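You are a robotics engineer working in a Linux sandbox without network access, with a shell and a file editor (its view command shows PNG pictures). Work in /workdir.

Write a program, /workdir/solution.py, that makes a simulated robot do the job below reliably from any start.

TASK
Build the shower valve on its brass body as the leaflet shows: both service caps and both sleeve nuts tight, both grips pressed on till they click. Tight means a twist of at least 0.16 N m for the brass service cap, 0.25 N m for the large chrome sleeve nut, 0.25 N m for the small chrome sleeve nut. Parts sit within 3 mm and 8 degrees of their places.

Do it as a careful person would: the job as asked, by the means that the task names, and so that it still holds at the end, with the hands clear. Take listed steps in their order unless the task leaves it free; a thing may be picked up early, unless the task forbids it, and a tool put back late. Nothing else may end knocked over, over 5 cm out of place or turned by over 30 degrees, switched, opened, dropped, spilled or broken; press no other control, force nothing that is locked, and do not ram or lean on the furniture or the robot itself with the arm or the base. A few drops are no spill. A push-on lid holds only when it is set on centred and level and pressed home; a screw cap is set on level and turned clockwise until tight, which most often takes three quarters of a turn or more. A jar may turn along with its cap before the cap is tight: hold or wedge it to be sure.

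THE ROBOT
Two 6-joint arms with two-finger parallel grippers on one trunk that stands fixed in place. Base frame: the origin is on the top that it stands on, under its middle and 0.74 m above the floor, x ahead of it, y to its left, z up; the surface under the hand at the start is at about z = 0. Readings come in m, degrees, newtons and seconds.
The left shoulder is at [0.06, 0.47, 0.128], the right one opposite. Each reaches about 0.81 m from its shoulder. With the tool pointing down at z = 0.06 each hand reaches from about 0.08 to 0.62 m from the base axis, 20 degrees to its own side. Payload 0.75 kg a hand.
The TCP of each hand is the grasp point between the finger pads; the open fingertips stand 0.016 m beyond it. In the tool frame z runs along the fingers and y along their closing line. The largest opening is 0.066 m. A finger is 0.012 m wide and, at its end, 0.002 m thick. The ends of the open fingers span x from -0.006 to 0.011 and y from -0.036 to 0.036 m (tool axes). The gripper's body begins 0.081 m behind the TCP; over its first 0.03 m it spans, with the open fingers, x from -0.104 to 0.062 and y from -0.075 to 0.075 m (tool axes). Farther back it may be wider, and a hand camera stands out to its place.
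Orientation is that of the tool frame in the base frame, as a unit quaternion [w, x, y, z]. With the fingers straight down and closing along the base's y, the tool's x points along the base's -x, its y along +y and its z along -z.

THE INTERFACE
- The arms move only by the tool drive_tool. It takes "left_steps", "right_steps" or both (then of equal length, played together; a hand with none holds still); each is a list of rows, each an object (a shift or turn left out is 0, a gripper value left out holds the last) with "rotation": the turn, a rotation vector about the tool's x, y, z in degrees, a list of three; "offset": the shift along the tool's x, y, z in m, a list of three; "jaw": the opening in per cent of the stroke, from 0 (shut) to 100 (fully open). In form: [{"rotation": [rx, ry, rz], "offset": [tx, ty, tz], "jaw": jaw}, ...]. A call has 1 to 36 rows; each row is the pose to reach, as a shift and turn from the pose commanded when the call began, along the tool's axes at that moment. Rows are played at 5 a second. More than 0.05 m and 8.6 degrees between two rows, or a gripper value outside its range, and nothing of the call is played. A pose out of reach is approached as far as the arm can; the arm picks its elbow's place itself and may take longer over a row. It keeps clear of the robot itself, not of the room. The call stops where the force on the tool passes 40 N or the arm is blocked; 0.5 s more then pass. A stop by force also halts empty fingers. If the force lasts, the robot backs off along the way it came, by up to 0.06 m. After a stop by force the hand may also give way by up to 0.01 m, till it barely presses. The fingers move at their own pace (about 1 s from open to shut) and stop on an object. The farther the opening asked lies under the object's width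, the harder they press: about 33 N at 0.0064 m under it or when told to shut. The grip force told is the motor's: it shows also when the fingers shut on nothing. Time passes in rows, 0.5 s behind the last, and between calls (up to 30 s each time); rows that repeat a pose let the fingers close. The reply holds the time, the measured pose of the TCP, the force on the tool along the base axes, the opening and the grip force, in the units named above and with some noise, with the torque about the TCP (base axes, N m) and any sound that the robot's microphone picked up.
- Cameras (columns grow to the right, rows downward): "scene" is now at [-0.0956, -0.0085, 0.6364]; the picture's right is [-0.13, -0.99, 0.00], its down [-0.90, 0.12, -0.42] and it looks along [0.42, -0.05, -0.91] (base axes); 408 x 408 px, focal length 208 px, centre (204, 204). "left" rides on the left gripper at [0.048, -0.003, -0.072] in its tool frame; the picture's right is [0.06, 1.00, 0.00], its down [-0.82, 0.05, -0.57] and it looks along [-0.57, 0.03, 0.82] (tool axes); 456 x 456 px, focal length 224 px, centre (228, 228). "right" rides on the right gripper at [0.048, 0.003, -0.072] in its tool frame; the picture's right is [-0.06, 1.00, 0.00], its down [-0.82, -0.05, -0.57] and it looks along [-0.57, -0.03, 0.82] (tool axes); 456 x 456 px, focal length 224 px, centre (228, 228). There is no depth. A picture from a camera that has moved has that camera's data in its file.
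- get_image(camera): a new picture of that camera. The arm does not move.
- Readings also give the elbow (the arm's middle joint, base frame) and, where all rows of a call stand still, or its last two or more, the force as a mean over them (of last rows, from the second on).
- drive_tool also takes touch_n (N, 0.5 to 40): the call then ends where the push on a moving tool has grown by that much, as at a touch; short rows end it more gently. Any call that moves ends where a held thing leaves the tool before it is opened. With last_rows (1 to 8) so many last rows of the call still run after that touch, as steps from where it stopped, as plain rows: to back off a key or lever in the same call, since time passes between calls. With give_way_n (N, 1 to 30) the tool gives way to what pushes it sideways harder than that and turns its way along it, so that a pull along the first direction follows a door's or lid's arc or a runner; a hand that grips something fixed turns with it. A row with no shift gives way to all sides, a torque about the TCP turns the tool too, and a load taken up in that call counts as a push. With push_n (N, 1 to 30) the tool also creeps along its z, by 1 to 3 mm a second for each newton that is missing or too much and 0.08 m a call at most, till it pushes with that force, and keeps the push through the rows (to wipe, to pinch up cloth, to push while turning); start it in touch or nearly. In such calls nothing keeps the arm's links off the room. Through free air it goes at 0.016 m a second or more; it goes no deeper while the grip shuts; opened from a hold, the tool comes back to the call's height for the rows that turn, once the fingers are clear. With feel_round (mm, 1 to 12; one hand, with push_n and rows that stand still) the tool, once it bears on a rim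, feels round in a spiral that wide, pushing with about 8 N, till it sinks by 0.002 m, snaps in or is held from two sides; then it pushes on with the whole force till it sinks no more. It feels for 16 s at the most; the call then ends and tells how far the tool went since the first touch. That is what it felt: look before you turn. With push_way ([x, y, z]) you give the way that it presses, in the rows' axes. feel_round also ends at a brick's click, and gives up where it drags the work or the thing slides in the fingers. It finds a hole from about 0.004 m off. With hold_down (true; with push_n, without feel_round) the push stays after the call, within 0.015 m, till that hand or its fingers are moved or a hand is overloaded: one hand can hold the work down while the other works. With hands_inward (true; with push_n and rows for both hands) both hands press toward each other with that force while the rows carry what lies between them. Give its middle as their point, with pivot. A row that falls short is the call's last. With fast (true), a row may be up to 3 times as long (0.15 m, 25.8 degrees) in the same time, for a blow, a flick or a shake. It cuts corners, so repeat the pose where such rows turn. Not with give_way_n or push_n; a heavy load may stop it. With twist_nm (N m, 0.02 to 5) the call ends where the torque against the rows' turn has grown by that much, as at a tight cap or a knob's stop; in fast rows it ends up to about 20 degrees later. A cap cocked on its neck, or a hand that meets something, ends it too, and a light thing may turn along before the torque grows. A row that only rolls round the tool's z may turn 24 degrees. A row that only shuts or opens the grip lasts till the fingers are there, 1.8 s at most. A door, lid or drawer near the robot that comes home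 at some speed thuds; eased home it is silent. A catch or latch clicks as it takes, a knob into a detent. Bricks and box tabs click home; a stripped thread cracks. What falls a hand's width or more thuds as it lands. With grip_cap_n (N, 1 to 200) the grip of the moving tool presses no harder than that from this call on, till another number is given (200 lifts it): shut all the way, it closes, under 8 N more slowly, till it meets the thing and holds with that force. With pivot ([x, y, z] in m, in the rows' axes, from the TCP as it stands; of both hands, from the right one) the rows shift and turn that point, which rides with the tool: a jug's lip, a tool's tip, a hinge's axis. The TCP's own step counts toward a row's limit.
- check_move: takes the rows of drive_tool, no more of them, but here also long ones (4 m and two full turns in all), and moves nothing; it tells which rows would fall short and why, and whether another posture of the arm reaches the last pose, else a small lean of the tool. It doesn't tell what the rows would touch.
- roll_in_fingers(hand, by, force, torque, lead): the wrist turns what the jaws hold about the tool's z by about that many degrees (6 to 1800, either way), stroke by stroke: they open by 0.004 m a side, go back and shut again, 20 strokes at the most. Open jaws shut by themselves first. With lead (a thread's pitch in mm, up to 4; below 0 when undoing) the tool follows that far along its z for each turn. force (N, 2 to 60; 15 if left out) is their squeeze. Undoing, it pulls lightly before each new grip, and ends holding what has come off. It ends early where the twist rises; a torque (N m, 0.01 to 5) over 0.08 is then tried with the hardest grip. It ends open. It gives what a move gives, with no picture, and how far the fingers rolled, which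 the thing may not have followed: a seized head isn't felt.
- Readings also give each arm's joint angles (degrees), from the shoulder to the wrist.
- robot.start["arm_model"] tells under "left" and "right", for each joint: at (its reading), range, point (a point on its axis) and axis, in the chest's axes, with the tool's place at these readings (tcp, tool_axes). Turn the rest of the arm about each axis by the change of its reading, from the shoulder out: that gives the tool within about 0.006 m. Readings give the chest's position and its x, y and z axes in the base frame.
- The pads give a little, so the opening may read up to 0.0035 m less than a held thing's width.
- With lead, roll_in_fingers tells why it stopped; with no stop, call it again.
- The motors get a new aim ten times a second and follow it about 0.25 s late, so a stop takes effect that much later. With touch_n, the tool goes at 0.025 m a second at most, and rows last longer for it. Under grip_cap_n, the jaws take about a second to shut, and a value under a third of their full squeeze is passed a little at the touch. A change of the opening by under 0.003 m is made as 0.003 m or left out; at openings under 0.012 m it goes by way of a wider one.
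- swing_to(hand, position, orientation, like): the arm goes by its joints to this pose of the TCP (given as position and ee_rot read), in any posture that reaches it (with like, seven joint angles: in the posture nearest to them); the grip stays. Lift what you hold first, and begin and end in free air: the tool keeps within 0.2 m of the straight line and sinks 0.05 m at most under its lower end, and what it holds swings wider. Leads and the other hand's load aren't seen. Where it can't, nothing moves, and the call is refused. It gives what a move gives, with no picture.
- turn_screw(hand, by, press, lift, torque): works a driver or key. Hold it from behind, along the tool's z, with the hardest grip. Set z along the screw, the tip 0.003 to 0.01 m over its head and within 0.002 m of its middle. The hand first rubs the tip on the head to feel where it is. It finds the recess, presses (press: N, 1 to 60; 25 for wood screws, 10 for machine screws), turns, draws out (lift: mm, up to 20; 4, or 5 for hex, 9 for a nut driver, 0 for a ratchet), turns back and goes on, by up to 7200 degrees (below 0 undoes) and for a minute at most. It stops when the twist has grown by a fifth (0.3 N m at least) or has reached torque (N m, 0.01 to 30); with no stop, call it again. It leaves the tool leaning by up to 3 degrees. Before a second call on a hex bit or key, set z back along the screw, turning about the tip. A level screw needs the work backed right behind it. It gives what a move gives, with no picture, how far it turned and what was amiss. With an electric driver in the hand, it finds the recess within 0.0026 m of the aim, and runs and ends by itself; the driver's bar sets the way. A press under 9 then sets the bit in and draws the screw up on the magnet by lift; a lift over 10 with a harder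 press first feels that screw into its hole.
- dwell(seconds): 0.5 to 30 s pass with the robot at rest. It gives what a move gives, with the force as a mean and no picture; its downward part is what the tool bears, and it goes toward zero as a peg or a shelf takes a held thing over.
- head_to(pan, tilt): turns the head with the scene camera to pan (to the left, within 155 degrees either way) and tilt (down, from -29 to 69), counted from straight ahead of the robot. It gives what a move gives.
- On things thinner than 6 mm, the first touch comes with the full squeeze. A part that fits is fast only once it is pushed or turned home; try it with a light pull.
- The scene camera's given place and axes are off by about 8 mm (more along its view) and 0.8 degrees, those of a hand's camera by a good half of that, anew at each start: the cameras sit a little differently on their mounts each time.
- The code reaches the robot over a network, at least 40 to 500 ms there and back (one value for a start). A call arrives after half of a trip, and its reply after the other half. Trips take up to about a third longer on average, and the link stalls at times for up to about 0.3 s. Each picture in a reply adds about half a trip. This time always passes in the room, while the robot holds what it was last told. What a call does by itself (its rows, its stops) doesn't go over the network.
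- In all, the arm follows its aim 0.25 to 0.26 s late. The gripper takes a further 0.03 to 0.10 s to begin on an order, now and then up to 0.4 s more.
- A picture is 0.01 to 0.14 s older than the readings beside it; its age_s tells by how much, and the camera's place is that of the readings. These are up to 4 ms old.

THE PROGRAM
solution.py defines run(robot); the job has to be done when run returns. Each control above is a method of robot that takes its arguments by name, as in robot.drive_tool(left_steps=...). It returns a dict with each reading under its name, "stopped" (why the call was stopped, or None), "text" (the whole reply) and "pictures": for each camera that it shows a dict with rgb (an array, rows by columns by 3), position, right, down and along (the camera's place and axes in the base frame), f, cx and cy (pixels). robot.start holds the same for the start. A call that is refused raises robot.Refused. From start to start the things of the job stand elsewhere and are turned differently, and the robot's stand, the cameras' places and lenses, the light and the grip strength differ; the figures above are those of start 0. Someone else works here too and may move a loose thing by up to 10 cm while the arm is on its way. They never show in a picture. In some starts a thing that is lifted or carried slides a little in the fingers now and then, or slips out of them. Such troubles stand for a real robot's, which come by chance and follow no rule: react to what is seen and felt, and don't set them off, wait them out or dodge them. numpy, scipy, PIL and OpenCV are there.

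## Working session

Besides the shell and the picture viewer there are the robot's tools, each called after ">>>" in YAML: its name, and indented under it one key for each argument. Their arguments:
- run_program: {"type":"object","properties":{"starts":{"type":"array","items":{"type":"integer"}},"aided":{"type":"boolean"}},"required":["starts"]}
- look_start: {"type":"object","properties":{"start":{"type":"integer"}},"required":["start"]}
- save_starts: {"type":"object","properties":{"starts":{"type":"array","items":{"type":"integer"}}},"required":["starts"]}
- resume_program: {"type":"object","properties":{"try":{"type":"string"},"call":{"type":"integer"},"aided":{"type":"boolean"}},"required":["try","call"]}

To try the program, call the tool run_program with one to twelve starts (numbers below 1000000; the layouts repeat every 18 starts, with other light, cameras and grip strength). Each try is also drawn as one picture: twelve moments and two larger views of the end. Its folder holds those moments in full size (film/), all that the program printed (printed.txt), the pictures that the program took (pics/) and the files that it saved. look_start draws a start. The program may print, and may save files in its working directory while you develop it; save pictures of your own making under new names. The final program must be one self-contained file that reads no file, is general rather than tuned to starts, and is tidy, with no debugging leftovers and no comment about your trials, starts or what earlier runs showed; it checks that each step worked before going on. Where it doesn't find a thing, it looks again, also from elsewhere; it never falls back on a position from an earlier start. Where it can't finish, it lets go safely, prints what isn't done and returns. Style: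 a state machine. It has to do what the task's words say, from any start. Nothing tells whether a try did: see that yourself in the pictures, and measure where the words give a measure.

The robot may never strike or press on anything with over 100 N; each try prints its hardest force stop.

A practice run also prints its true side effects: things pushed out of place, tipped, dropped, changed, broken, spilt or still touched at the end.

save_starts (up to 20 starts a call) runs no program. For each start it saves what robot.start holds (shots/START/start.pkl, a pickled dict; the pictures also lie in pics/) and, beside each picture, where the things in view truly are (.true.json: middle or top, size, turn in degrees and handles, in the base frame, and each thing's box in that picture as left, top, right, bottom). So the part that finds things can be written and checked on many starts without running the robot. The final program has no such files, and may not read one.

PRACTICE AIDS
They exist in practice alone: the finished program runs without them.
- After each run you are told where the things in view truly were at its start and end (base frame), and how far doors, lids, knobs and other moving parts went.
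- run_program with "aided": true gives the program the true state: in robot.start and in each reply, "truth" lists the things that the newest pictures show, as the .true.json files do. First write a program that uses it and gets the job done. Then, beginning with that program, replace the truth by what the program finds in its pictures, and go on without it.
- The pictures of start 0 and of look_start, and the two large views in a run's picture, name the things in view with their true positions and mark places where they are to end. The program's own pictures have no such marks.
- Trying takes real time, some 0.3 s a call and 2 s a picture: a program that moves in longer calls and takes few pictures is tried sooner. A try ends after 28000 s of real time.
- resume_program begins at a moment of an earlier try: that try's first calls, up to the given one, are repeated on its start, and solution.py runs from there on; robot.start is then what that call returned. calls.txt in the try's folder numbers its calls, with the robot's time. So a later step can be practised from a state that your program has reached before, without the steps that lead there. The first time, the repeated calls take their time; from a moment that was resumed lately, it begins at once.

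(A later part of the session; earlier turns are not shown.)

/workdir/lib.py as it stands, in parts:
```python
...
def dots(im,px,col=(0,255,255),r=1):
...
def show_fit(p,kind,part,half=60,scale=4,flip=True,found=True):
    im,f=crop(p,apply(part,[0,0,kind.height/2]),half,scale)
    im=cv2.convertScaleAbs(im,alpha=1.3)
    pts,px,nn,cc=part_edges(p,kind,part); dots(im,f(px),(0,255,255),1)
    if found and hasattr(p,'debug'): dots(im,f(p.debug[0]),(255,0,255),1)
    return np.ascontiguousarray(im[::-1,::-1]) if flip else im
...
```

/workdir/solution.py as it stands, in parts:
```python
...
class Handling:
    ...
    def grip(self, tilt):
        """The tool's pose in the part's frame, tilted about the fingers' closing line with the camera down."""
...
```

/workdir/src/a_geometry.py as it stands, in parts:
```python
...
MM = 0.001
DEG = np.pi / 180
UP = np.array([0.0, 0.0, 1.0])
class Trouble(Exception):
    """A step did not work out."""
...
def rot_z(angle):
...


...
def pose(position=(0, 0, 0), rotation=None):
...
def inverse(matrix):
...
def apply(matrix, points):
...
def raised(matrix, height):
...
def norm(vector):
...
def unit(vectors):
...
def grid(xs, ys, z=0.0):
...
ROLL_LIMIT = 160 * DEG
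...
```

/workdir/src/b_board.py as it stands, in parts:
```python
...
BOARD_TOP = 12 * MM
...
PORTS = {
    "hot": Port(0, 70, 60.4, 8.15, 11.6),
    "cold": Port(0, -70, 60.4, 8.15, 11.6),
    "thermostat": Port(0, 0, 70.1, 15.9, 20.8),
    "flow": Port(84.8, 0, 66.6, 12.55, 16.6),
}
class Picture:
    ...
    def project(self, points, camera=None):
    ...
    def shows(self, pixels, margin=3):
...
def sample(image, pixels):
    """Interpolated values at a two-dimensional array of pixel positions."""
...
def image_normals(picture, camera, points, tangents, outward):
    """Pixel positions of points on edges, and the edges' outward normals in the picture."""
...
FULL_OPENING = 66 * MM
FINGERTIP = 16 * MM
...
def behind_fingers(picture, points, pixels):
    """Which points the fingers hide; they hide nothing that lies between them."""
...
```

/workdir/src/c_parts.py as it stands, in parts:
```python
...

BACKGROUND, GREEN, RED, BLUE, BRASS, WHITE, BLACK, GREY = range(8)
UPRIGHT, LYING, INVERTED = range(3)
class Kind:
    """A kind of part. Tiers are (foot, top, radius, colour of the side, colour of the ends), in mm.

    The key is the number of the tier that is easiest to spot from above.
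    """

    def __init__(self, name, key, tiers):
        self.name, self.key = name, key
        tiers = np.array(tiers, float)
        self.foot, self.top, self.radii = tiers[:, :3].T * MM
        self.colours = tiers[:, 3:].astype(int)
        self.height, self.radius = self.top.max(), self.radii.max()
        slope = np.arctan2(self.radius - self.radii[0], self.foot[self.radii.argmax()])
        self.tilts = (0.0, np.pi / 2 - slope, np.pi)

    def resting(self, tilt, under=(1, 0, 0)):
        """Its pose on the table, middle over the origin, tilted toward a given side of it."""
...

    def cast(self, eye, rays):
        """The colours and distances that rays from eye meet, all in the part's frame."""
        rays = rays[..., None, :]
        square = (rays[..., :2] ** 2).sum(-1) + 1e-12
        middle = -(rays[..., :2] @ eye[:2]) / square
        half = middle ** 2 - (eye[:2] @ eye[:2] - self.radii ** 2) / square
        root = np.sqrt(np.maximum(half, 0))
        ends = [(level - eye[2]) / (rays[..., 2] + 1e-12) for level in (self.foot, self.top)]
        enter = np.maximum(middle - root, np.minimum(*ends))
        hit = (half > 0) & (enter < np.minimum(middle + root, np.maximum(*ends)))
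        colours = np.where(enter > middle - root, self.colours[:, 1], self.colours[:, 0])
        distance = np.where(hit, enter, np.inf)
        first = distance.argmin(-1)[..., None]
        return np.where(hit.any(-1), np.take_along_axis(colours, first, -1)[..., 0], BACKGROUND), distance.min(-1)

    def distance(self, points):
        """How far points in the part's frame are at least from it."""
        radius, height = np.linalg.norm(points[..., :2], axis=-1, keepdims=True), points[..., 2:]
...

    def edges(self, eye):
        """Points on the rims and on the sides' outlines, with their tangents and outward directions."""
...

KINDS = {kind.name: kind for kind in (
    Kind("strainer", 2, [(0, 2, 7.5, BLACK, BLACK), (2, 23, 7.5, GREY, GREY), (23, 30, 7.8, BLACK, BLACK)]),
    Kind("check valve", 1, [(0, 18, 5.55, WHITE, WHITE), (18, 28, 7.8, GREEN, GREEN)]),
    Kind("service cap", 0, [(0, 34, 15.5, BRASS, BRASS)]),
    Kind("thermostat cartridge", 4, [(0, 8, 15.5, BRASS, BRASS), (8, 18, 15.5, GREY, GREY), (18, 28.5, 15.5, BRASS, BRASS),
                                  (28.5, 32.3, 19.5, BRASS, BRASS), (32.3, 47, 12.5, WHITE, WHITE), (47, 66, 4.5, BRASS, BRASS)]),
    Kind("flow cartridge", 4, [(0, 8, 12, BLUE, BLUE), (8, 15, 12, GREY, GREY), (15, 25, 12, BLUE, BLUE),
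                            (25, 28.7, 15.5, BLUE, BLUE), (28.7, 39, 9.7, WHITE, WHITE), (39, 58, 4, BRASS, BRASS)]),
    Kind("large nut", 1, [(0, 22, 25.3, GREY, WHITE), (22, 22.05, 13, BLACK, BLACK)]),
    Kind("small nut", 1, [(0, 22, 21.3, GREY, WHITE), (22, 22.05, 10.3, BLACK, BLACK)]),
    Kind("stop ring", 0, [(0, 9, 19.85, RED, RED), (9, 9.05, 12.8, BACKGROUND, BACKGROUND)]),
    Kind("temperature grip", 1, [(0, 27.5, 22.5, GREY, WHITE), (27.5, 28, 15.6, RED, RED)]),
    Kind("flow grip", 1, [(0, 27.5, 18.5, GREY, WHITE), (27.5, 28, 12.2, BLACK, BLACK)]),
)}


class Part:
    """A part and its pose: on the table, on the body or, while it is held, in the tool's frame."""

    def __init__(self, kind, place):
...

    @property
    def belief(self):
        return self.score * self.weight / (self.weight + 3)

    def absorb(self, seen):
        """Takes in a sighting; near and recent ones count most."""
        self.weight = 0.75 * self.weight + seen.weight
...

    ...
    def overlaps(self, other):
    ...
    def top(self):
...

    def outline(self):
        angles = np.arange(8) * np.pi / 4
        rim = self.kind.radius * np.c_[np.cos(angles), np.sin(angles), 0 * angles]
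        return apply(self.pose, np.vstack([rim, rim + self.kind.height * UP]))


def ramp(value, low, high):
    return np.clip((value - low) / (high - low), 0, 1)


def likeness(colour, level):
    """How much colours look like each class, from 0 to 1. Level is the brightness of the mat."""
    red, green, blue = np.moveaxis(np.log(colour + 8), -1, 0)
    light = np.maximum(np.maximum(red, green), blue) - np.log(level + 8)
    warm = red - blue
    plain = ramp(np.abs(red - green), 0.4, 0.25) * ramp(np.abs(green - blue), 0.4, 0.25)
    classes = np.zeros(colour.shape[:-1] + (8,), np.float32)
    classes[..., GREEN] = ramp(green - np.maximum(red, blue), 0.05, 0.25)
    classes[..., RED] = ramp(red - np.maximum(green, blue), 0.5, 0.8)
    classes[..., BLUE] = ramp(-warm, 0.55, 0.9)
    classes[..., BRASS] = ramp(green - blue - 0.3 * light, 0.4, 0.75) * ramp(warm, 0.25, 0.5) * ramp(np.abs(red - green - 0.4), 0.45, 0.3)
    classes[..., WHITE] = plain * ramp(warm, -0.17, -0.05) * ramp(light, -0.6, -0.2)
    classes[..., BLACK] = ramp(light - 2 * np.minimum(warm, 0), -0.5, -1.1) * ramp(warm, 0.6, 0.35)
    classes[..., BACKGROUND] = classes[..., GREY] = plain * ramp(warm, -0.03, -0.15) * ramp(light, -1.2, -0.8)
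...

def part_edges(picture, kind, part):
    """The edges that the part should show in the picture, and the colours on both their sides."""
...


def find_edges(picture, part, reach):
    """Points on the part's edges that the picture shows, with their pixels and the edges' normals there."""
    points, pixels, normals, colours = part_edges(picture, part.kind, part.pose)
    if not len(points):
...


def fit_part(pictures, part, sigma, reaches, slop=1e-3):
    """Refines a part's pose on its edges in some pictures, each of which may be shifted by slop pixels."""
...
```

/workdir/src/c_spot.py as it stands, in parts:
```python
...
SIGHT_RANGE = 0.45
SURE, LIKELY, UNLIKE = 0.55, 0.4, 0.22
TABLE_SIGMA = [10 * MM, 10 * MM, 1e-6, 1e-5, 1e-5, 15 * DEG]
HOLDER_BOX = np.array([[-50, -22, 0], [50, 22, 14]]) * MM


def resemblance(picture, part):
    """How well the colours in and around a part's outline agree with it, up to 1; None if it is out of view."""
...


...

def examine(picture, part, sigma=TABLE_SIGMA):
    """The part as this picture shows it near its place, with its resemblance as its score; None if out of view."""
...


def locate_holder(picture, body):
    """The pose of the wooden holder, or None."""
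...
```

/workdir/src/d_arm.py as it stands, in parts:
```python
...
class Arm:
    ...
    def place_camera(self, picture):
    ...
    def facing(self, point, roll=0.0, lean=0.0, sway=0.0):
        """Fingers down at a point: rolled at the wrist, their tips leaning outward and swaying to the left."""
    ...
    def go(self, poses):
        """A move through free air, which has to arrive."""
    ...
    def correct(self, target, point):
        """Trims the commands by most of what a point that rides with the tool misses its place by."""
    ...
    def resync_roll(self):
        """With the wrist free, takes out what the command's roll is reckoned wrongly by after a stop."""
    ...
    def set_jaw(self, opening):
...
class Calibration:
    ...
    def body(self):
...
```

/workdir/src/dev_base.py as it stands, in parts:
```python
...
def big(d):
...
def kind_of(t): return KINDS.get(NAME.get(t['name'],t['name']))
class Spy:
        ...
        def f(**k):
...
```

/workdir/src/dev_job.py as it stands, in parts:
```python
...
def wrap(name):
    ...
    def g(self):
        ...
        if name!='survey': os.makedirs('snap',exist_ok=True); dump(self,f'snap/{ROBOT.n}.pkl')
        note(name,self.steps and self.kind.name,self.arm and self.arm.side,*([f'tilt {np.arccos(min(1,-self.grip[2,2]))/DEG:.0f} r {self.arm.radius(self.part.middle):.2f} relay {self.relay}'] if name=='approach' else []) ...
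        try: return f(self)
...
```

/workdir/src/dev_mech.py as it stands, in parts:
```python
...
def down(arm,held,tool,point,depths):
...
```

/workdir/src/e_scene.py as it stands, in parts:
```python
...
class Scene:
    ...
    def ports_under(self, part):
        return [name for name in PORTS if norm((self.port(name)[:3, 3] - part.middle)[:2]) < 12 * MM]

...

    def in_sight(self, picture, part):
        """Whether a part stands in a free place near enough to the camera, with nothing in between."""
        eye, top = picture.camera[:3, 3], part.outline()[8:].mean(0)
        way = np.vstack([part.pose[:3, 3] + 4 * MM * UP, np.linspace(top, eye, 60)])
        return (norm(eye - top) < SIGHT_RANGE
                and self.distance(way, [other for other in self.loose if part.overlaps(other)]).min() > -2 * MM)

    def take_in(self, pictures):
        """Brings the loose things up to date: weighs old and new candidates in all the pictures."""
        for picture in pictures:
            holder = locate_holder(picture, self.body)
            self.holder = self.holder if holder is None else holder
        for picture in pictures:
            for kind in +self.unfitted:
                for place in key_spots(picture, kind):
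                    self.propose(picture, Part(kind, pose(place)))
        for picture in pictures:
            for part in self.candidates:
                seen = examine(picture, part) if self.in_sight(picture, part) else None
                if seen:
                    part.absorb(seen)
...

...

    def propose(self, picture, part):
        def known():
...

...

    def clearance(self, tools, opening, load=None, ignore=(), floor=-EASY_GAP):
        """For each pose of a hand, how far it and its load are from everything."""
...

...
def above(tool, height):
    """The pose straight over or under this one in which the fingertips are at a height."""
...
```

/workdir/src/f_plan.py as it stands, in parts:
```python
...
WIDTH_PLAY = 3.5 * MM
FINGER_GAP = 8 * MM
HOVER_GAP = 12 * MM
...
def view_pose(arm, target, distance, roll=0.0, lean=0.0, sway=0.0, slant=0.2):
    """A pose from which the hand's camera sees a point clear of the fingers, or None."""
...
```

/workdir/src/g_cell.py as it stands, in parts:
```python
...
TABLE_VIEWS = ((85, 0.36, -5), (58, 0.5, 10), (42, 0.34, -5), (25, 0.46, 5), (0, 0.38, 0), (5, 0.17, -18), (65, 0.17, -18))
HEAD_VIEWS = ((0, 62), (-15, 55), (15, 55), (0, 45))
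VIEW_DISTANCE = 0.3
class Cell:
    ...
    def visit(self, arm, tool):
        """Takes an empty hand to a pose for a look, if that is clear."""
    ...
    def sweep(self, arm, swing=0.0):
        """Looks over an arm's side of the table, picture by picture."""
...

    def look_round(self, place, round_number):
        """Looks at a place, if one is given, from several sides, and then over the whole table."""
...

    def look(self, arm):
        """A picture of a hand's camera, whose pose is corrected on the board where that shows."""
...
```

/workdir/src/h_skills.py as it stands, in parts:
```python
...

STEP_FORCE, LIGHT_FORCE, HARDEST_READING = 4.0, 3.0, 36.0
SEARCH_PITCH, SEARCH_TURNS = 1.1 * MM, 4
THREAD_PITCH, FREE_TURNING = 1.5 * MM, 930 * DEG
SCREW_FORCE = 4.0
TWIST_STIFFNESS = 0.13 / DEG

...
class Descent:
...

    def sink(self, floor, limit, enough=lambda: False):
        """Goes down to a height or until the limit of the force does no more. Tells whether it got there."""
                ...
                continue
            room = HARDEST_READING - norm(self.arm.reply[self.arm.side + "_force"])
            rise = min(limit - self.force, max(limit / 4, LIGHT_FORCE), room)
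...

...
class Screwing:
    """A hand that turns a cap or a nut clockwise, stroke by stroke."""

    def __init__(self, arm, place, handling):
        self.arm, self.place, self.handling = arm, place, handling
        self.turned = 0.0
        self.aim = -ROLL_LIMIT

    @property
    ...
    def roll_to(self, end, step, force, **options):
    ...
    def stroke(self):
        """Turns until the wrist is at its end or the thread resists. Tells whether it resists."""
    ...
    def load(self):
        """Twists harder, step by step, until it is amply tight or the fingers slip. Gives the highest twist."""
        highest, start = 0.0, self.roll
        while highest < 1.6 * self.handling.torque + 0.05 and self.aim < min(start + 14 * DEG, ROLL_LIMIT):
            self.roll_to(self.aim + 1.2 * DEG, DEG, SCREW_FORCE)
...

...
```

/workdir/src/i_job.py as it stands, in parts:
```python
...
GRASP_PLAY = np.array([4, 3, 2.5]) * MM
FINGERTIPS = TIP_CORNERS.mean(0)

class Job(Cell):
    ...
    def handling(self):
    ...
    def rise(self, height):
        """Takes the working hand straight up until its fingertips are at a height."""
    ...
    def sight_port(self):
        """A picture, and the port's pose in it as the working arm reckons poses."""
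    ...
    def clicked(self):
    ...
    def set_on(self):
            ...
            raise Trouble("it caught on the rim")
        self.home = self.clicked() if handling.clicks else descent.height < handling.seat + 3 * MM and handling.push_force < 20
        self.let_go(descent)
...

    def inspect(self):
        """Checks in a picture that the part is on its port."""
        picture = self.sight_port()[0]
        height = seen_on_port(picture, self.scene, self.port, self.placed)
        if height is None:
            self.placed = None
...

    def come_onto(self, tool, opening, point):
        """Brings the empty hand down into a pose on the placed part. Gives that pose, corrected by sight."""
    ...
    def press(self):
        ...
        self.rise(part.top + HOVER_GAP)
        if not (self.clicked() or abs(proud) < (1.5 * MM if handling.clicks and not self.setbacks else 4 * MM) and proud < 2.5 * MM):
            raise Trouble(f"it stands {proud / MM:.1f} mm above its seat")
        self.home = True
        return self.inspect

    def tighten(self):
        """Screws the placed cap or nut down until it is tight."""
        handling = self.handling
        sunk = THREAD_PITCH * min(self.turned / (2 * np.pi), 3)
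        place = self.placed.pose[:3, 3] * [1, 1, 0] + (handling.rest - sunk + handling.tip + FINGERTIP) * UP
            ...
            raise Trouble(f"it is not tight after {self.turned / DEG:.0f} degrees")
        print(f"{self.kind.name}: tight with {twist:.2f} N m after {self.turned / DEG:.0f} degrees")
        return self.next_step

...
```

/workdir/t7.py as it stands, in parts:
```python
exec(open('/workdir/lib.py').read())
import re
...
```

View /workdir/v/cv.png

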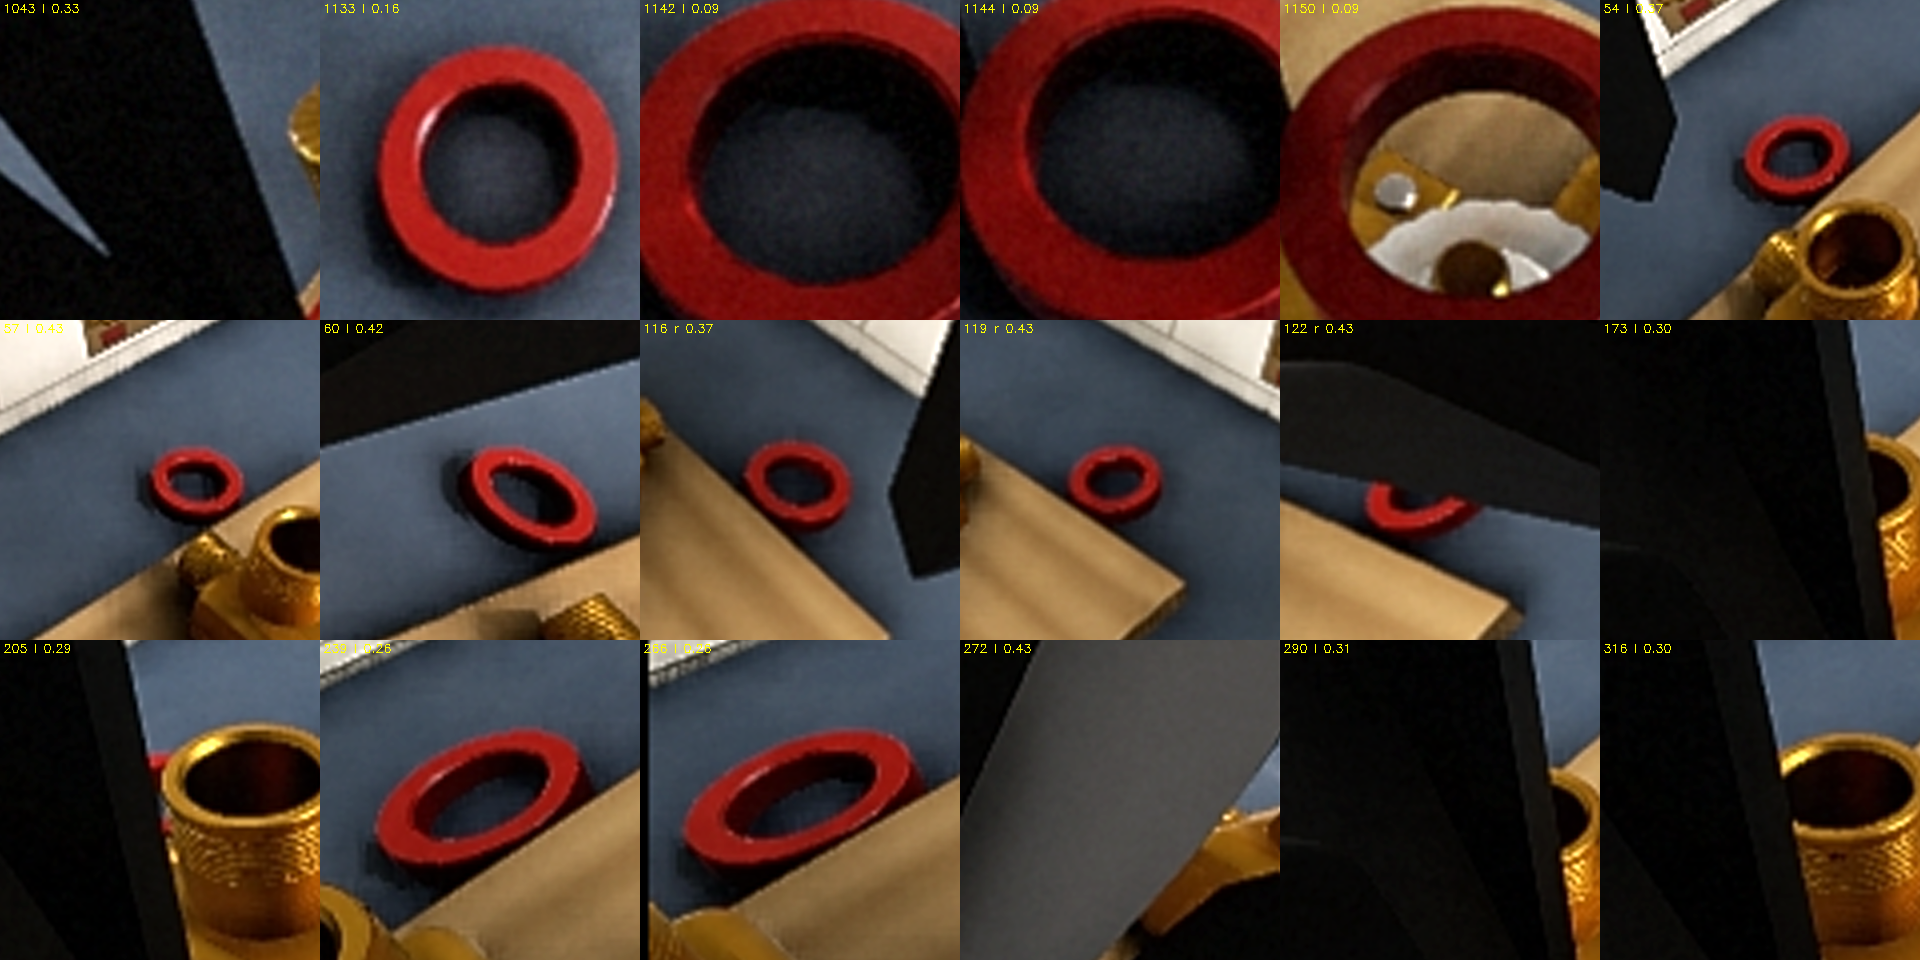

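```bash
cd /workdir; tar czf bak/src_ctx6_start.tgz src; python3 - <<'E'
import re
p='src/c_parts.py'; s=open(p).read()
s=s.replace('''BACKGROUND, GREEN, RED, BLUE, BRASS, WHITE, BLACK, GREY = range(8)''','''BACKGROUND, GREEN, RED, BLUE, BRASS, WHITE, BLACK, GREY, CHROME = range(9)''')
s=s.replace('''    The key is the number of the tier that is easiest to spot from above.
    """

    def __init__(self, name, key, tiers):
        self.name, self.key = name, key''','''    The keys are the tiers that are easiest to spot from above when it is upright, lying and inverted.
    """

    def __init__(self, name, keys, tiers):
        self.name, self.keys = name, keys''')
a=s.index('    def cast(self, eye, rays):'); b=s.index('    def distance(self, points):')
s=s[:a]+s[b:]
a=s.index('KINDS = {'); b=s.index('class Part:')
s=s[:a]+'''KINDS = {kind.name: kind for kind in (
    Kind("strainer", (2, 2, 0), [(0, 2, 7.5, BLACK, BLACK), (2, 23, 7.5, GREY, GREY), (23, 30, 7.8, BLACK, BLACK)]),
    Kind("check valve", (1, 1, 1), [(0, 18, 5.55, WHITE, WHITE), (18, 28, 7.8, GREEN, GREEN)]),
    Kind("service cap", (0, 0, 0), [(0, 34, 15.5, BRASS, BRASS), (-0.05, 0, 11.8, BLACK, BLACK)]),
    Kind("thermostat cartridge", (4, 4), [
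        (0, 8, 15.5, BRASS, BRASS), (8, 18, 15.5, GREY, GREY), (18, 28.5, 15.5, BRASS, BRASS),
        (28.5, 32.3, 19.5, BRASS, BRASS), (32.3, 47, 12.5, WHITE, WHITE), (47, 66, 4.5, BRASS, BRASS)]),
    Kind("flow cartridge", (4, 4), [
        (0, 8, 12, BLUE, BLUE), (8, 15, 12, GREY, GREY), (15, 25, 12, BLUE, BLUE),
        (25, 28.7, 15.5, BLUE, BLUE), (28.7, 39, 9.7, WHITE, WHITE), (39, 58, 4, BRASS, BRASS)]),
    Kind("large nut", (1, 0, 2), [(0, 22, 25.3, CHROME, CHROME), (22, 22.05, 13, BLACK, BLACK), (-0.05, 0, 21, BLACK, BLACK)]),
    Kind("small nut", (1, 0, 2), [(0, 22, 21.3, CHROME, CHROME), (22, 22.05, 10.3, BLACK, BLACK), (-0.05, 0, 17, BLACK, BLACK)]),
    Kind("stop ring", (0, 0), [(0, 9, 19.85, RED, RED), (9, 9.05, 12.8, BACKGROUND, BACKGROUND)]),
    Kind("temperature grip", (1, 0, 0), [(0, 27.5, 22.5, CHROME, CHROME), (27.5, 28, 15.6, RED, RED), (-0.05, 0, 5, BLACK, BLACK)]),
    Kind("flow grip", (1, 0, 0), [(0, 27.5, 18.5, CHROME, CHROME), (27.5, 28, 12.2, BLACK, BLACK), (-0.05, 0, 4.5, BLACK, BLACK)]),
)}


'''+s[b:]
s=s.replace('''    def outline(self):
        angles''','''    @property
    def bottom(self):
        return self.outline()[:, 2].min()

    def outline(self):
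        angles''')
s=s.replace('''        return apply(self.pose, np.vstack([rim, rim + self.kind.height * UP]))
''','''        return apply(self.pose, np.vstack([rim, rim + self.kind.height * UP]))

    def cast(self, eye, rays):
        """The colours and distances that rays from eye meet. Chrome is white where it mirrors what is above."""
        kind, eye, rays = self.kind, apply(inverse(self.pose), eye), rays @ self.pose[:3, :3]
        square = (rays[..., :2] ** 2).sum(-1, keepdims=True) + 1e-12
        middle = -(rays[..., :2] @ eye[:2, None]) / square
        half = middle ** 2 - (eye[:2] @ eye[:2] - kind.radii ** 2) / square
        root = np.sqrt(np.maximum(half, 0))
        ends = [(level - eye[2]) / (rays[..., 2:] + 1e-12) for level in (kind.foot, kind.top)]
        enter = np.maximum(middle - root, np.minimum(*ends))
        distances = np.where((half > 0) & (enter < np.minimum(middle + root, np.maximum(*ends))), enter, np.inf)
        tier, distance = distances.argmin(-1), distances.min(-1)
        on_end = np.take_along_axis(enter > middle - root, tier[..., None], -1)
        colours = kind.colours[tier, 1 * on_end[..., 0]]
        normals = np.where(on_end, UP, unit((eye + np.minimum(distance, 9)[..., None] * rays) * [1, 1, 0]))
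        mirrored = rays - 2 * (rays * normals).sum(-1, keepdims=True) * normals
        colours = np.where(colours == CHROME, np.where(mirrored @ self.pose[2, :3] > 0, WHITE, GREY), colours)
        return np.where(np.isfinite(distance), colours, BACKGROUND), distance
''')
a=s.index('def part_edges('); b=s.index('def find_edges(')
s=s[:a]+'''def part_edges(picture, part):
    """The edges that the part should show in the picture, and the colours on both their sides."""
    eye, to_part = picture.camera[:3, 3], inverse(part.pose)
    points, tangents, outward = part.kind.edges(apply(to_part, eye))
    pixels, normals = image_normals(picture, to_part @ picture.camera, points, tangents, outward)
    near, far = (np.stack([part.cast(eye, picture.rays(pixels + side * gap * normals))[0] for side in (-1, 1)], 1)
                 for gap in (0.15, 2.0))
    plain = np.isin(near, (BACKGROUND, GREY))
    placed = apply(part.pose, points)
    keep = (part.cast(eye, placed - eye)[1] > 0.995) & (near[:, 0] != near[:, 1]) & ~plain.all(1) & (near == far).all(1)
    keep &= picture.shows(pixels) & ~behind_fingers(picture, placed, pixels)
    return points[keep], pixels[keep], normals[keep], near[keep]


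'''+s[b:]
s=s.replace("part_edges(picture, part.kind, part.pose)","part_edges(picture, part)")
open(p,'w').write(s)

p='src/c_spot.py'; s=open(p).read()
s=s.replace('''HOLDER_BOX =''','''NEAR_SIGMA = [10 * MM, 10 * MM, 2 * MM, 1e-5, 1e-5, 15 * DEG]
FREE_SIGMA = [10 * MM] * 3 + [15 * DEG] * 3
HOLDER_BOX =''')
a=s.index('def resemblance('); b=s.index('def examine(')
s=s[:a]+'''def patch(picture, part):
    """Rays in and round a part's outline, what it should show on them, what they do show, and which are in view."""
    corners = picture.project(part.outline())
    low, high = corners.min(0), corners.max(0)
    rim = max(0.15 * (high - low).min(), 3)
    pixels = grid(*np.linspace(low - rim, high + rim, 30).T)[..., :2]
    eye, rays = picture.camera[:3, 3], picture.rays(pixels)
    colours, distance = part.cast(eye, rays)
    column, row = np.clip(pixels.round().astype(int), 0, picture.size - 1).transpose(2, 0, 1)
    visible = picture.shows(pixels, 0) & ~behind_fingers(picture, eye + rays * np.minimum(distance, 1)[..., None], pixels)
    return rays, colours, distance, picture.classes[row, column], visible & ((high - low).max() < 400)


def resemblance(picture, part):
    """How well the colours in and around a part's outline agree with it, up to 1; None if it is out of view."""
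    _, colours, _, classes, visible = patch(picture, part)
    inside = colours != BACKGROUND
    near = visible & (cv2.dilate(inside.astype(np.uint8), np.ones((7, 7))) > 0) & (colours != GREY)
    colours, classes = colours[near], classes[near]
    counts = np.bincount(colours, minlength=8)
    if (visible & inside).sum() < 0.7 * inside.sum() or np.count_nonzero(counts) < 2:
        return None
    scores = [classes[colours == c, c].mean() - classes[colours != c, c].mean() for c in np.flatnonzero(counts)]
    return float(np.exp(np.average(np.log(np.maximum(scores, 0.08)), weights=counts[counts > 0] ** 0.5)))


def shows_on_port(picture, part, others):
    """By how much a picture agrees better with a part among these others than with the others alone."""
    rays, colours, distance, classes, visible = patch(picture, part)
    behind, depths = map(np.array, zip(*(other.cast(picture.camera[:3, 3], rays) for other in others)))
    behind = np.take_along_axis(behind, depths.argmin(0)[None], 0)[0]
    telling = visible & (distance < depths.min(0)) & (colours != behind) & ~np.isin(colours, (BACKGROUND, GREY))
    present, absent = (np.take_along_axis(classes, which[..., None], -1)[telling] for which in (colours, behind))
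    return float((present - absent).sum() / (telling.sum() + 10))


def key_spots(picture, kind, way, floor):
    """Where the picture shows a disc like the kind's key tier: the poses that it may have there, for each spot."""
    cell, key, rest = 2 * MM, kind.keys[way], kind.resting(kind.tilts[way])
    centre = apply(rest, (kind.foot[key] + kind.top[key]) / 2 * UP)
    colour = kind.colours[key, int(way != LYING)]
    span = np.arange(-0.36, 0.36, cell)
    table = picture.camera[:3, 3] * [1, 1, 0] + grid(span, span, floor + centre[2])
    evidence = np.where(picture.fingers, 0, picture.classes[..., WHITE if colour == CHROME else colour])
    radius = np.linalg.norm(grid(np.arange(-16, 17), np.arange(-16, 17)), axis=2) * cell
    disc, rim = radius < kind.radii[key], np.abs(radius - kind.radii[key] - 4 * MM) < 2.5 * MM
    response = cv2.filter2D(sample(evidence, picture.project(table)), -1, disc / disc.sum() - rim / rim.sum())
    yaws = np.arange(0, 360, 15 if way == LYING else 360) * DEG
    return [[pose(spot, rot_z(yaw)) @ pose(-centre) @ rest for yaw in yaws]
            for spot in table[(response > 0.25) & (response == cv2.dilate(response, np.ones((9, 9))))]]


'''+s[b:]
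open(p,'w').write(s)

p='src/e_scene.py'; s=open(p).read()
a=s.index('    def in_sight('); b=s.index('        for picture in pictures:\n            for part in self.candidates:')
s=s[:a]+'''    def in_sight(self, picture, part):
        """Whether a part rests in a free place near enough to the camera, with nothing in between."""
        eye, middle = picture.camera[:3, 3], part.middle
        way = np.vstack([middle, np.linspace(np.r_[middle[:2], part.top], eye, 60)])
        ignore = [other for other in self.loose if part.overlaps(other)] + self.ports_under(part) * (part.bottom > 35 * MM)
        return norm(eye - middle) < SIGHT_RANGE and self.distance(way, ignore).min() > -2 * MM

    def take_in(self, pictures, sought=None):
        """Brings the loose things up to date. A sought kind is also looked for fallen over, and on the board."""
        for picture in pictures:
            holder = locate_holder(picture, self.body)
            self.holder = self.holder if holder is None else holder
        cases = [(kind, UPRIGHT, 0.0) for kind in +self.unfitted if kind is not sought]
        if sought is not None:
            cases += [(sought, way, floor) for way in range(len(sought.keys)) for floor in (0.0, BOARD_TOP)]
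        for picture in pictures:
            for kind, way, floor in cases:
                for places in key_spots(picture, kind, way, floor):
                    self.propose(picture, [Part(kind, place) for place in places], floor)
'''+s[b:]
a=s.index('    def propose('); b=s.index('    def clearance(')
s=s[:a]+'''    def propose(self, picture, guesses, floor):
        """Makes a new candidate of the best of some guesses at one spot, if the picture bears it out."""
        def known(part):
            return any(map(part.repeats, self.candidates))

        if self.floor(guesses[0].middle) != floor or any(map(known, guesses)) or not self.in_sight(picture, guesses[0]):
            return
        scores = [resemblance(picture, guess) or 0.0 for guess in guesses]
        if max(scores) > UNLIKE:
            part = examine(picture, guesses[np.argmax(scores)])
            if part.score > LIKELY and not known(part):
                self.candidates.append(Part(part.kind, part.pose))

    def refine(self, pictures, part):
        """Fits a part to several pictures: as it rests or, if that is clearly better, askew."""
        def merit(place):
            scores = [resemblance(picture, Part(part.kind, place)) for picture in pictures]
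            return np.mean([score for score in scores if score is not None] or [0.0])

        pictures = [picture for picture in pictures if self.in_sight(picture, part)]
        if pictures:
            level, askew = (fit_part(pictures, part, sigma, (6, 4, 3, 2), 1.5) for sigma in (TABLE_SIGMA, FREE_SIGMA))
            part.pose = askew if merit(askew) > merit(level) + 0.06 else level

    def height_on_port(self, picture, name, kind, heights):
        """The height of a part's foot on a port as a picture shows it, or None if it isn't there."""
        port, place = PORTS[name], self.port(name)
        rim = port.edge_height / MM + 1
        socket = Kind(name, (), [(0, rim, port.outer / MM, BRASS, BRASS), (rim, rim + 0.05, port.bore / MM, BLACK, BLACK)])
        others = [Part(socket, place), *self.stacks[name]]
        scores = [shows_on_port(picture, Part(kind, raised(place, height)), others) for height in heights]
        return heights[np.argmax(scores)] if max(scores) > UNLIKE else None

'''+s[b:]
open(p,'w').write(s)

p='src/g_cell.py'; s=open(p).read()
a=s.index('    def look_round('); b=s.index('    def look(self, arm)')
s=s[:a]+'''    def look_at(self, place):
        """Slanting pictures of a place from all sides that a hand can get to."""
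        arm = min(self.arms, key=lambda arm: abs(arm.radius(place) - 0.33) + 0.05 * (arm is not self.active))
        pictures = []
        for roll, slant in CLOSE_VIEWS:
            tools = (view_pose(arm, place, distance, roll * DEG, slant=slant) for distance in (0.22, 0.26, 0.31, 0.36))
            if any(self.visit(arm, tool) for tool in tools):
                pictures.append(self.look(arm))
        return pictures

    def look_round(self, place, round_number):
        """Lists of pictures: of a place, if one is given, and then of the whole table."""
        if place is not None:
            yield self.look_at(place * [1, 1, 0])
        for arm in sorted(self.arms, key=lambda arm: arm is not self.active):
            for picture in self.sweep(arm, (0, 12, -12)[round_number % 3] * DEG):
                yield [picture]

'''+s[b:]
s=s.replace('''HEAD_VIEWS =''','''# Roll in degrees and slant of the line of sight.
CLOSE_VIEWS = ((0, 0.1), (-140, 0.8), (-50, 0.8), (40, 0.8), (130, 0.8))
HEAD_VIEWS =''')
open(p,'w').write(s)

p='src/h_skills.py'; s=open(p).read()
s=s.replace("STEP_FORCE, LIGHT_FORCE, HARDEST_READING = 4.0, 3.0, 36.0","STEP_FORCE, LIGHT_FORCE = 4.0, 3.0\nGENTLE_READING, FIRM_READING = 31.0, 36.0")
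s=s.replace("THREAD_PITCH, FREE_TURNING = 1.5 * MM, 930 * DEG","THREAD_PITCH, FREE_TURNING, LEAST_TURNING = 1.5 * MM, 930 * DEG, 720 * DEG")
s=s.replace("TWIST_STIFFNESS = 0.13 / DEG","TWIST_STIFFNESS, TWIST_MARGIN = 0.13 / DEG, 0.07")
s=s.replace("def sink(self, floor, limit, enough=lambda: False):","def sink(self, floor, limit, enough=lambda: False, highest_reading=GENTLE_READING):")
s=s.replace("room = HARDEST_READING -","room = highest_reading -")
s=s.replace('''    def __init__(self, arm, place, handling):
        self.arm, self.place, self.handling = arm, place, handling
        self.turned = 0.0
        self.aim = -ROLL_LIMIT
''','''    def __init__(self, arm, place, handling, turned):
        self.arm, self.handling, self.turned = arm, handling, turned
        self.start = place + self.lead(turned) * UP
        self.place, self.aim, self.opening = place, -ROLL_LIMIT, arm.jaw

    @staticmethod
    def lead(turned):
        return THREAD_PITCH * np.clip(turned / (2 * np.pi), 0, 3)
''')
s=s.replace("1.6 * self.handling.torque + 0.05","1.6 * self.handling.torque + TWIST_MARGIN")
a=s.index('    def tighten(self):')
s=s[:a]+'''    def take_hold(self):
        self.arm.set_jaw(0)
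        if abs(self.arm.opening - self.handling.width) > WIDTH_PLAY:
            raise Trouble("the fingers did not close on it")

    def let_go(self):
        self.arm.set_jaw(self.opening)
        self.arm.resync_roll()

    def wind_back(self, roll):
        """Rolls the open hand, and follows the thread down."""
        self.place = self.start - self.lead(self.turned) * UP
        self.roll_to(roll, 22 * DEG, 0)
        self.arm.correct(self.arm.facing(self.place, roll), np.zeros(3))
        self.arm.go([self.arm.facing(self.place, roll)])

    def loosen(self):
        while self.turned > 0:
            self.wind_back(ROLL_LIMIT)
            self.take_hold()
            back = min(self.turned, 2 * ROLL_LIMIT)
            self.roll_to(ROLL_LIMIT - back, 10 * DEG, 0)
            self.turned -= back
            self.let_go()

    def tighten(self):
        """Gives the twist that was reached, with the fingers open again. What jams early is undone."""
        for _ in range(6):
            self.take_hold()
            twist = self.load() if self.stroke() else 0.0
            self.let_go()
            if twist > self.handling.torque + TWIST_MARGIN:
                if self.turned > LEAST_TURNING:
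                    return twist
                self.loosen()
                raise Trouble("it jammed on its thread")
            self.wind_back(-ROLL_LIMIT)
        raise Trouble(f"it is not tight after {self.turned / DEG:.0f} degrees")
'''
open(p,'w').write(s)

p='src/i_job.py'; s=open(p).read()
s=s.replace('''        picture = self.sight_port()[0]
        height = seen_on_port(picture, self.scene, self.port, self.placed)
''','''        heights = np.arange(self.handling.seat, self.handling.touch + MM, 1.5 * MM)
        height = self.scene.height_on_port(self.look(self.active), self.port, self.kind, heights)
        if height is None:
            pictures = self.look_at(self.scene.port(self.port)[:3, 3] + self.handling.touch * UP)
            seen = [self.scene.height_on_port(picture, self.port, self.kind, heights) for picture in pictures]
            found = [height for height in seen if height is not None]
            height = np.median(found) if 2 * len(found) > len(seen) else None
''')
s=s.replace('''        if not (self.clicked() or abs(proud) < (1.5 * MM if handling.clicks and not self.setbacks else 4 * MM) and proud < 2.5 * MM):
            raise Trouble(f"it stands {proud / MM:.1f} mm above its seat")
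''','''        if not (self.clicked() if handling.clicks else abs(proud) < SEAT_PLAY):
            raise Trouble(f"it is not home, and stands {proud / MM:.1f} mm above its seat")
''')
s=s.replace("descent.height < handling.seat + 3 * MM and","descent.height < handling.seat + SEAT_PLAY and")
s=s.replace("FINGERTIPS = TIP","SEAT_PLAY = 3 * MM\nFINGERTIPS = TIP")
a=s.index('        sunk = THREAD_PITCH'); b=s.index('        print(f"{self.kind.name}: tight')
s=s[:a]+'''        height = handling.rest - Screwing.lead(self.turned) + handling.tip + FINGERTIP
        place = self.placed.pose[:3, 3] * [1, 1, 0] + height * UP
        arm = self.arm = min(self.arms, key=lambda arm: arm.radius(place))
        tool = self.come_onto(arm.facing(place, -ROLL_LIMIT), min(handling.width + 2 * FINGER_GAP, FULL_OPENING), np.zeros(3))
        screwing = Screwing(arm, tool[:3, 3], handling, self.turned)
        try:
            twist = screwing.tighten()
        finally:
            self.turned = screwing.turned
        self.rise(self.placed.top + HOVER_GAP)
'''+s[b:]
open(p,'w').write(s)
E
python3 - <<'E'
import re
p='/workdir/src/dev_job.py'; s=open(p).read()
s=s.replace("f'tilt {np.arccos(min(1,-self.grip[2,2]))/DEG:.0f} r {self.arm.radius(self.part.middle):.2f} relay {self.relay}'","f'tilt {np.arctan2(self.grip.tool[0,2],-self.grip.tool[2,2])/DEG:.0f} w{self.grip.width/MM:.0f} way {self.part.way}->{self.grip.put.way} at {(self.part.middle/MM).round()} b{self.part.belief:.2f} r {self.arm.radius(self.part.middle):.2f} relay {self.relay}'")
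s=re.sub(r"for name in STATES.*\n","for name in 'survey choose approach study grasp carry set_on inspect tighten press next_step recover search put_down give_up finish take_off'.split(): wrap(name)\n",s)
open(p,'w').write(s)
p='/workdir/lib.py'; s=open(p).read()
s=s.replace("part_edges(p,kind,part)","part_edges(p,Part(kind,part))").replace("if found and hasattr(p,'debug'): dots(im,f(p.debug[0]),(255,0,255),1)","if found: dots(im,f(find_edges(p,Part(kind,part),2)[1]),(255,0,255),1)")
open(p,'w').write(s)
E
cat > t22.py <<'E'
# survey tracker on logs: beliefs of true parts, top false candidates
from lib import *
def first_job(run):
    n=min(int(f[:-4]) for f in os.listdir(run+'/snap')); return load(f'{run}/snap/{n}.pkl')
def gauge(body): return body@inverse(pose(np.r_[np.round((body[:2,3]-[0.005,0])/0.05)*0.05+[0.005,0],0]))
def fresh(j):
    sc=Scene(j.arms); sc.body,sc.leaflet=j.scene.body,j.scene.leaflet; return sc
def pic(j,e):
    p=big(e['pic']); [a for a in j.arms if a.side==e['side']][0].place_camera(p); return p
if __name__=='__main__':
  for run in sys.argv[1:]:
    D=load(run+'/log.pkl'); j=first_job(run); sc=fresh(j); W=gauge(sc.body)
    E=[e for e in D['log'] if e['tag']=='survey']; t0=time.time()
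    sc.take_in([pic(j,e) for e in E])
    T=[(kind_of(t),apply(W,t['centre'])) for e in E for t in e['truth'] if kind_of(t)]
    def off(p): return min([norm(c-p.middle) for k,c in T if k is p.kind]+[9])
    print(run[5:],len(E),len(sc.loose),f'{time.time()-t0:.0f}s',' '.join(f'{p.kind.name[:4]}{p.belief:.2f}'+(f'OFF{off(p)/MM:.0f}' if off(p)>0.004 else '') for p in sc.loose),'|',[f'{c.kind.name[:7]} {c.belief:.2f}' for c in sc.candidates if c not in sc.loose and not any(c.overlaps(p) for p in sc.loose)][:3])
E
python3 t22.py runs/025_start* runs/024_start*
```

```text
Traceback (most recent call last):
  File "/workdir/t22.py", line 14, in <module>
    sc.take_in([pic(j,e) for e in E])
    ~~~~~~~~~~^^^^^^^^^^^^^^^^^^^^^^^
  File "/workdir/src/e_scene.py", line 112, in take_in
    self.propose(picture, [Part(kind, place) for place in places], floor)
    ~~~~~~~~~~~~^^^^^^^^^^^^^^^^^^^^^^^^^^^^^^^^^^^^^^^^^^^^^^^^^^^^^^^^^
  File "/workdir/src/e_scene.py", line 141, in propose
    if self.floor(guesses[0].middle) != floor or any(map(known, guesses)) or not self.in_sight(picture, guesses[0]):
                                                                                 ~~~~~~~~~~~~~^^^^^^^^^^^^^^^^^^^^^
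  File "/workdir/src/e_scene.py", line 98, in in_sight
    ignore = [other for other in self.loose if part.overlaps(other)] + self.ports_under(part) * (part.bottom > 35 * MM)
                                                                       ~~~~~~~~~~~~~~~~~~~~~~~^~~~~~~~~~~~~~~~~~~~~~~~~
TypeError: can't multiply sequence by non-int of type 'numpy.bool'
```

```bash
cd /workdir; python3 - <<'E'
p='src/e_scene.py'; s=open(p).read()
s=s.replace(''' + self.ports_under(part) * (part.bottom > 35 * MM)''',''' + self.ports_under(part)''')
s=s.replace('''        return [name for name in PORTS if norm((self.port(name)[:3, 3] - part.middle)[:2]) < 12 * MM]''','''        return [name for name in PORTS if norm((self.port(name)[:3, 3] - part.middle)[:2]) < 12 * MM and part.bottom > 30 * MM]''')
open(p,'w').write(s)
E
python3 t22.py runs/025_start* runs/024_start*
```

```text
025_start1 14 13 6s temp0.79 flow0.75 smal0.74 larg0.72 serv0.71 chec0.70 serv0.70 ther0.69 stra0.68 stra0.63 flow0.63 stop0.56 chec0.49 | []
025_start10 14 13 4s smal0.78 flow0.73 flow0.72 ther0.70 larg0.70 temp0.69 serv0.66 chec0.62 chec0.60 stra0.60 stop0.57 serv0.56 stra0.51 | []
025_start11 14 13 5s smal0.81 ther0.75 larg0.74 flow0.72 temp0.72 chec0.69 serv0.68 serv0.68 chec0.67 flow0.66 stra0.63 stra0.62 stop0.54 | []
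025_start12 14 13 5s temp0.83 larg0.78 stra0.72 serv0.71 chec0.71 flow0.70 chec0.68 ther0.68 flow0.62 smal0.52 stop0.52 serv0.51 stra0.41 | []
025_start13 14 13 5s smal0.76 larg0.74 temp0.70 chec0.69 serv0.66 flow0.66 ther0.65 flow0.65 serv0.62 stra0.59 stop0.58 chec0.53 stra0.48 | ['straine 0.29', 'straine 0.23']
025_start14 14 13 5s temp0.78 smal0.75 larg0.74 ther0.72 flow0.72 stra0.67 serv0.67 stra0.65 chec0.65 flow0.63 serv0.58 stop0.55 chec0.55 | ['straine 0.26']
025_start17 14 13 5s smal0.82 temp0.78 larg0.77 flow0.73 serv0.71 flow0.71 chec0.69 serv0.69 chec0.67 ther0.66 stra0.63 stra0.58 stop0.55 | ['straine 0.22']
025_start2 14 13 5s temp0.79 larg0.76 flow0.72 smal0.71 flow0.69 chec0.65 serv0.65 stra0.65 ther0.60 stra0.57 stop0.56 serv0.56 chec0.47 | ['straine 0.24', 'straine 0.23']
025_start4 14 13 5s temp0.78 larg0.77 smal0.76 ther0.67 serv0.67 chec0.65 serv0.64 flow0.60 chec0.56 flow0.54 stra0.52 stop0.47 stra0.43 | ['straine 0.24', 'straine 0.23']
025_start5 14 13 4s temp0.80 smal0.77 larg0.74 flow0.72 chec0.66 chec0.63 serv0.61 stop0.61 stra0.59 ther0.57 serv0.57 stra0.56 flow0.54 | []
025_start7 14 13 5s temp0.81 smal0.80 larg0.76 ther0.74 serv0.71 chec0.70 stra0.70 stra0.69 flow0.67 chec0.63 flow0.63 serv0.59 stop0.43 | ['straine 0.32', 'straine 0.26']
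025_start8 14 13 5s smal0.76 ther0.75 flow0.73 stra0.70 flow0.70 serv0.70 larg0.69 chec0.68 temp0.67 stra0.66 stop0.66 serv0.64 chec0.62 | []
024_start0 14 13 6s temp0.81 larg0.77 serv0.73 smal0.70 ther0.69 serv0.68 chec0.66 stra0.65 flow0.61 chec0.56 stop0.55 flow0.53 stra0.52 | ['straine 0.26', 'straine 0.25']
024_start3 14 13 5s temp0.82 smal0.79 chec0.74 ther0.72 serv0.72 stra0.70 stra0.69 flow0.69 chec0.69 serv0.69 larg0.66 flow0.58 stop0.53 | ['straine 0.26']
024_start6 14 13 5s temp0.79 larg0.74 serv0.71 stra0.70 smal0.69 stra0.69 flow0.67 ther0.66 serv0.65 flow0.64 chec0.61 stop0.57 chec0.50 | []
```

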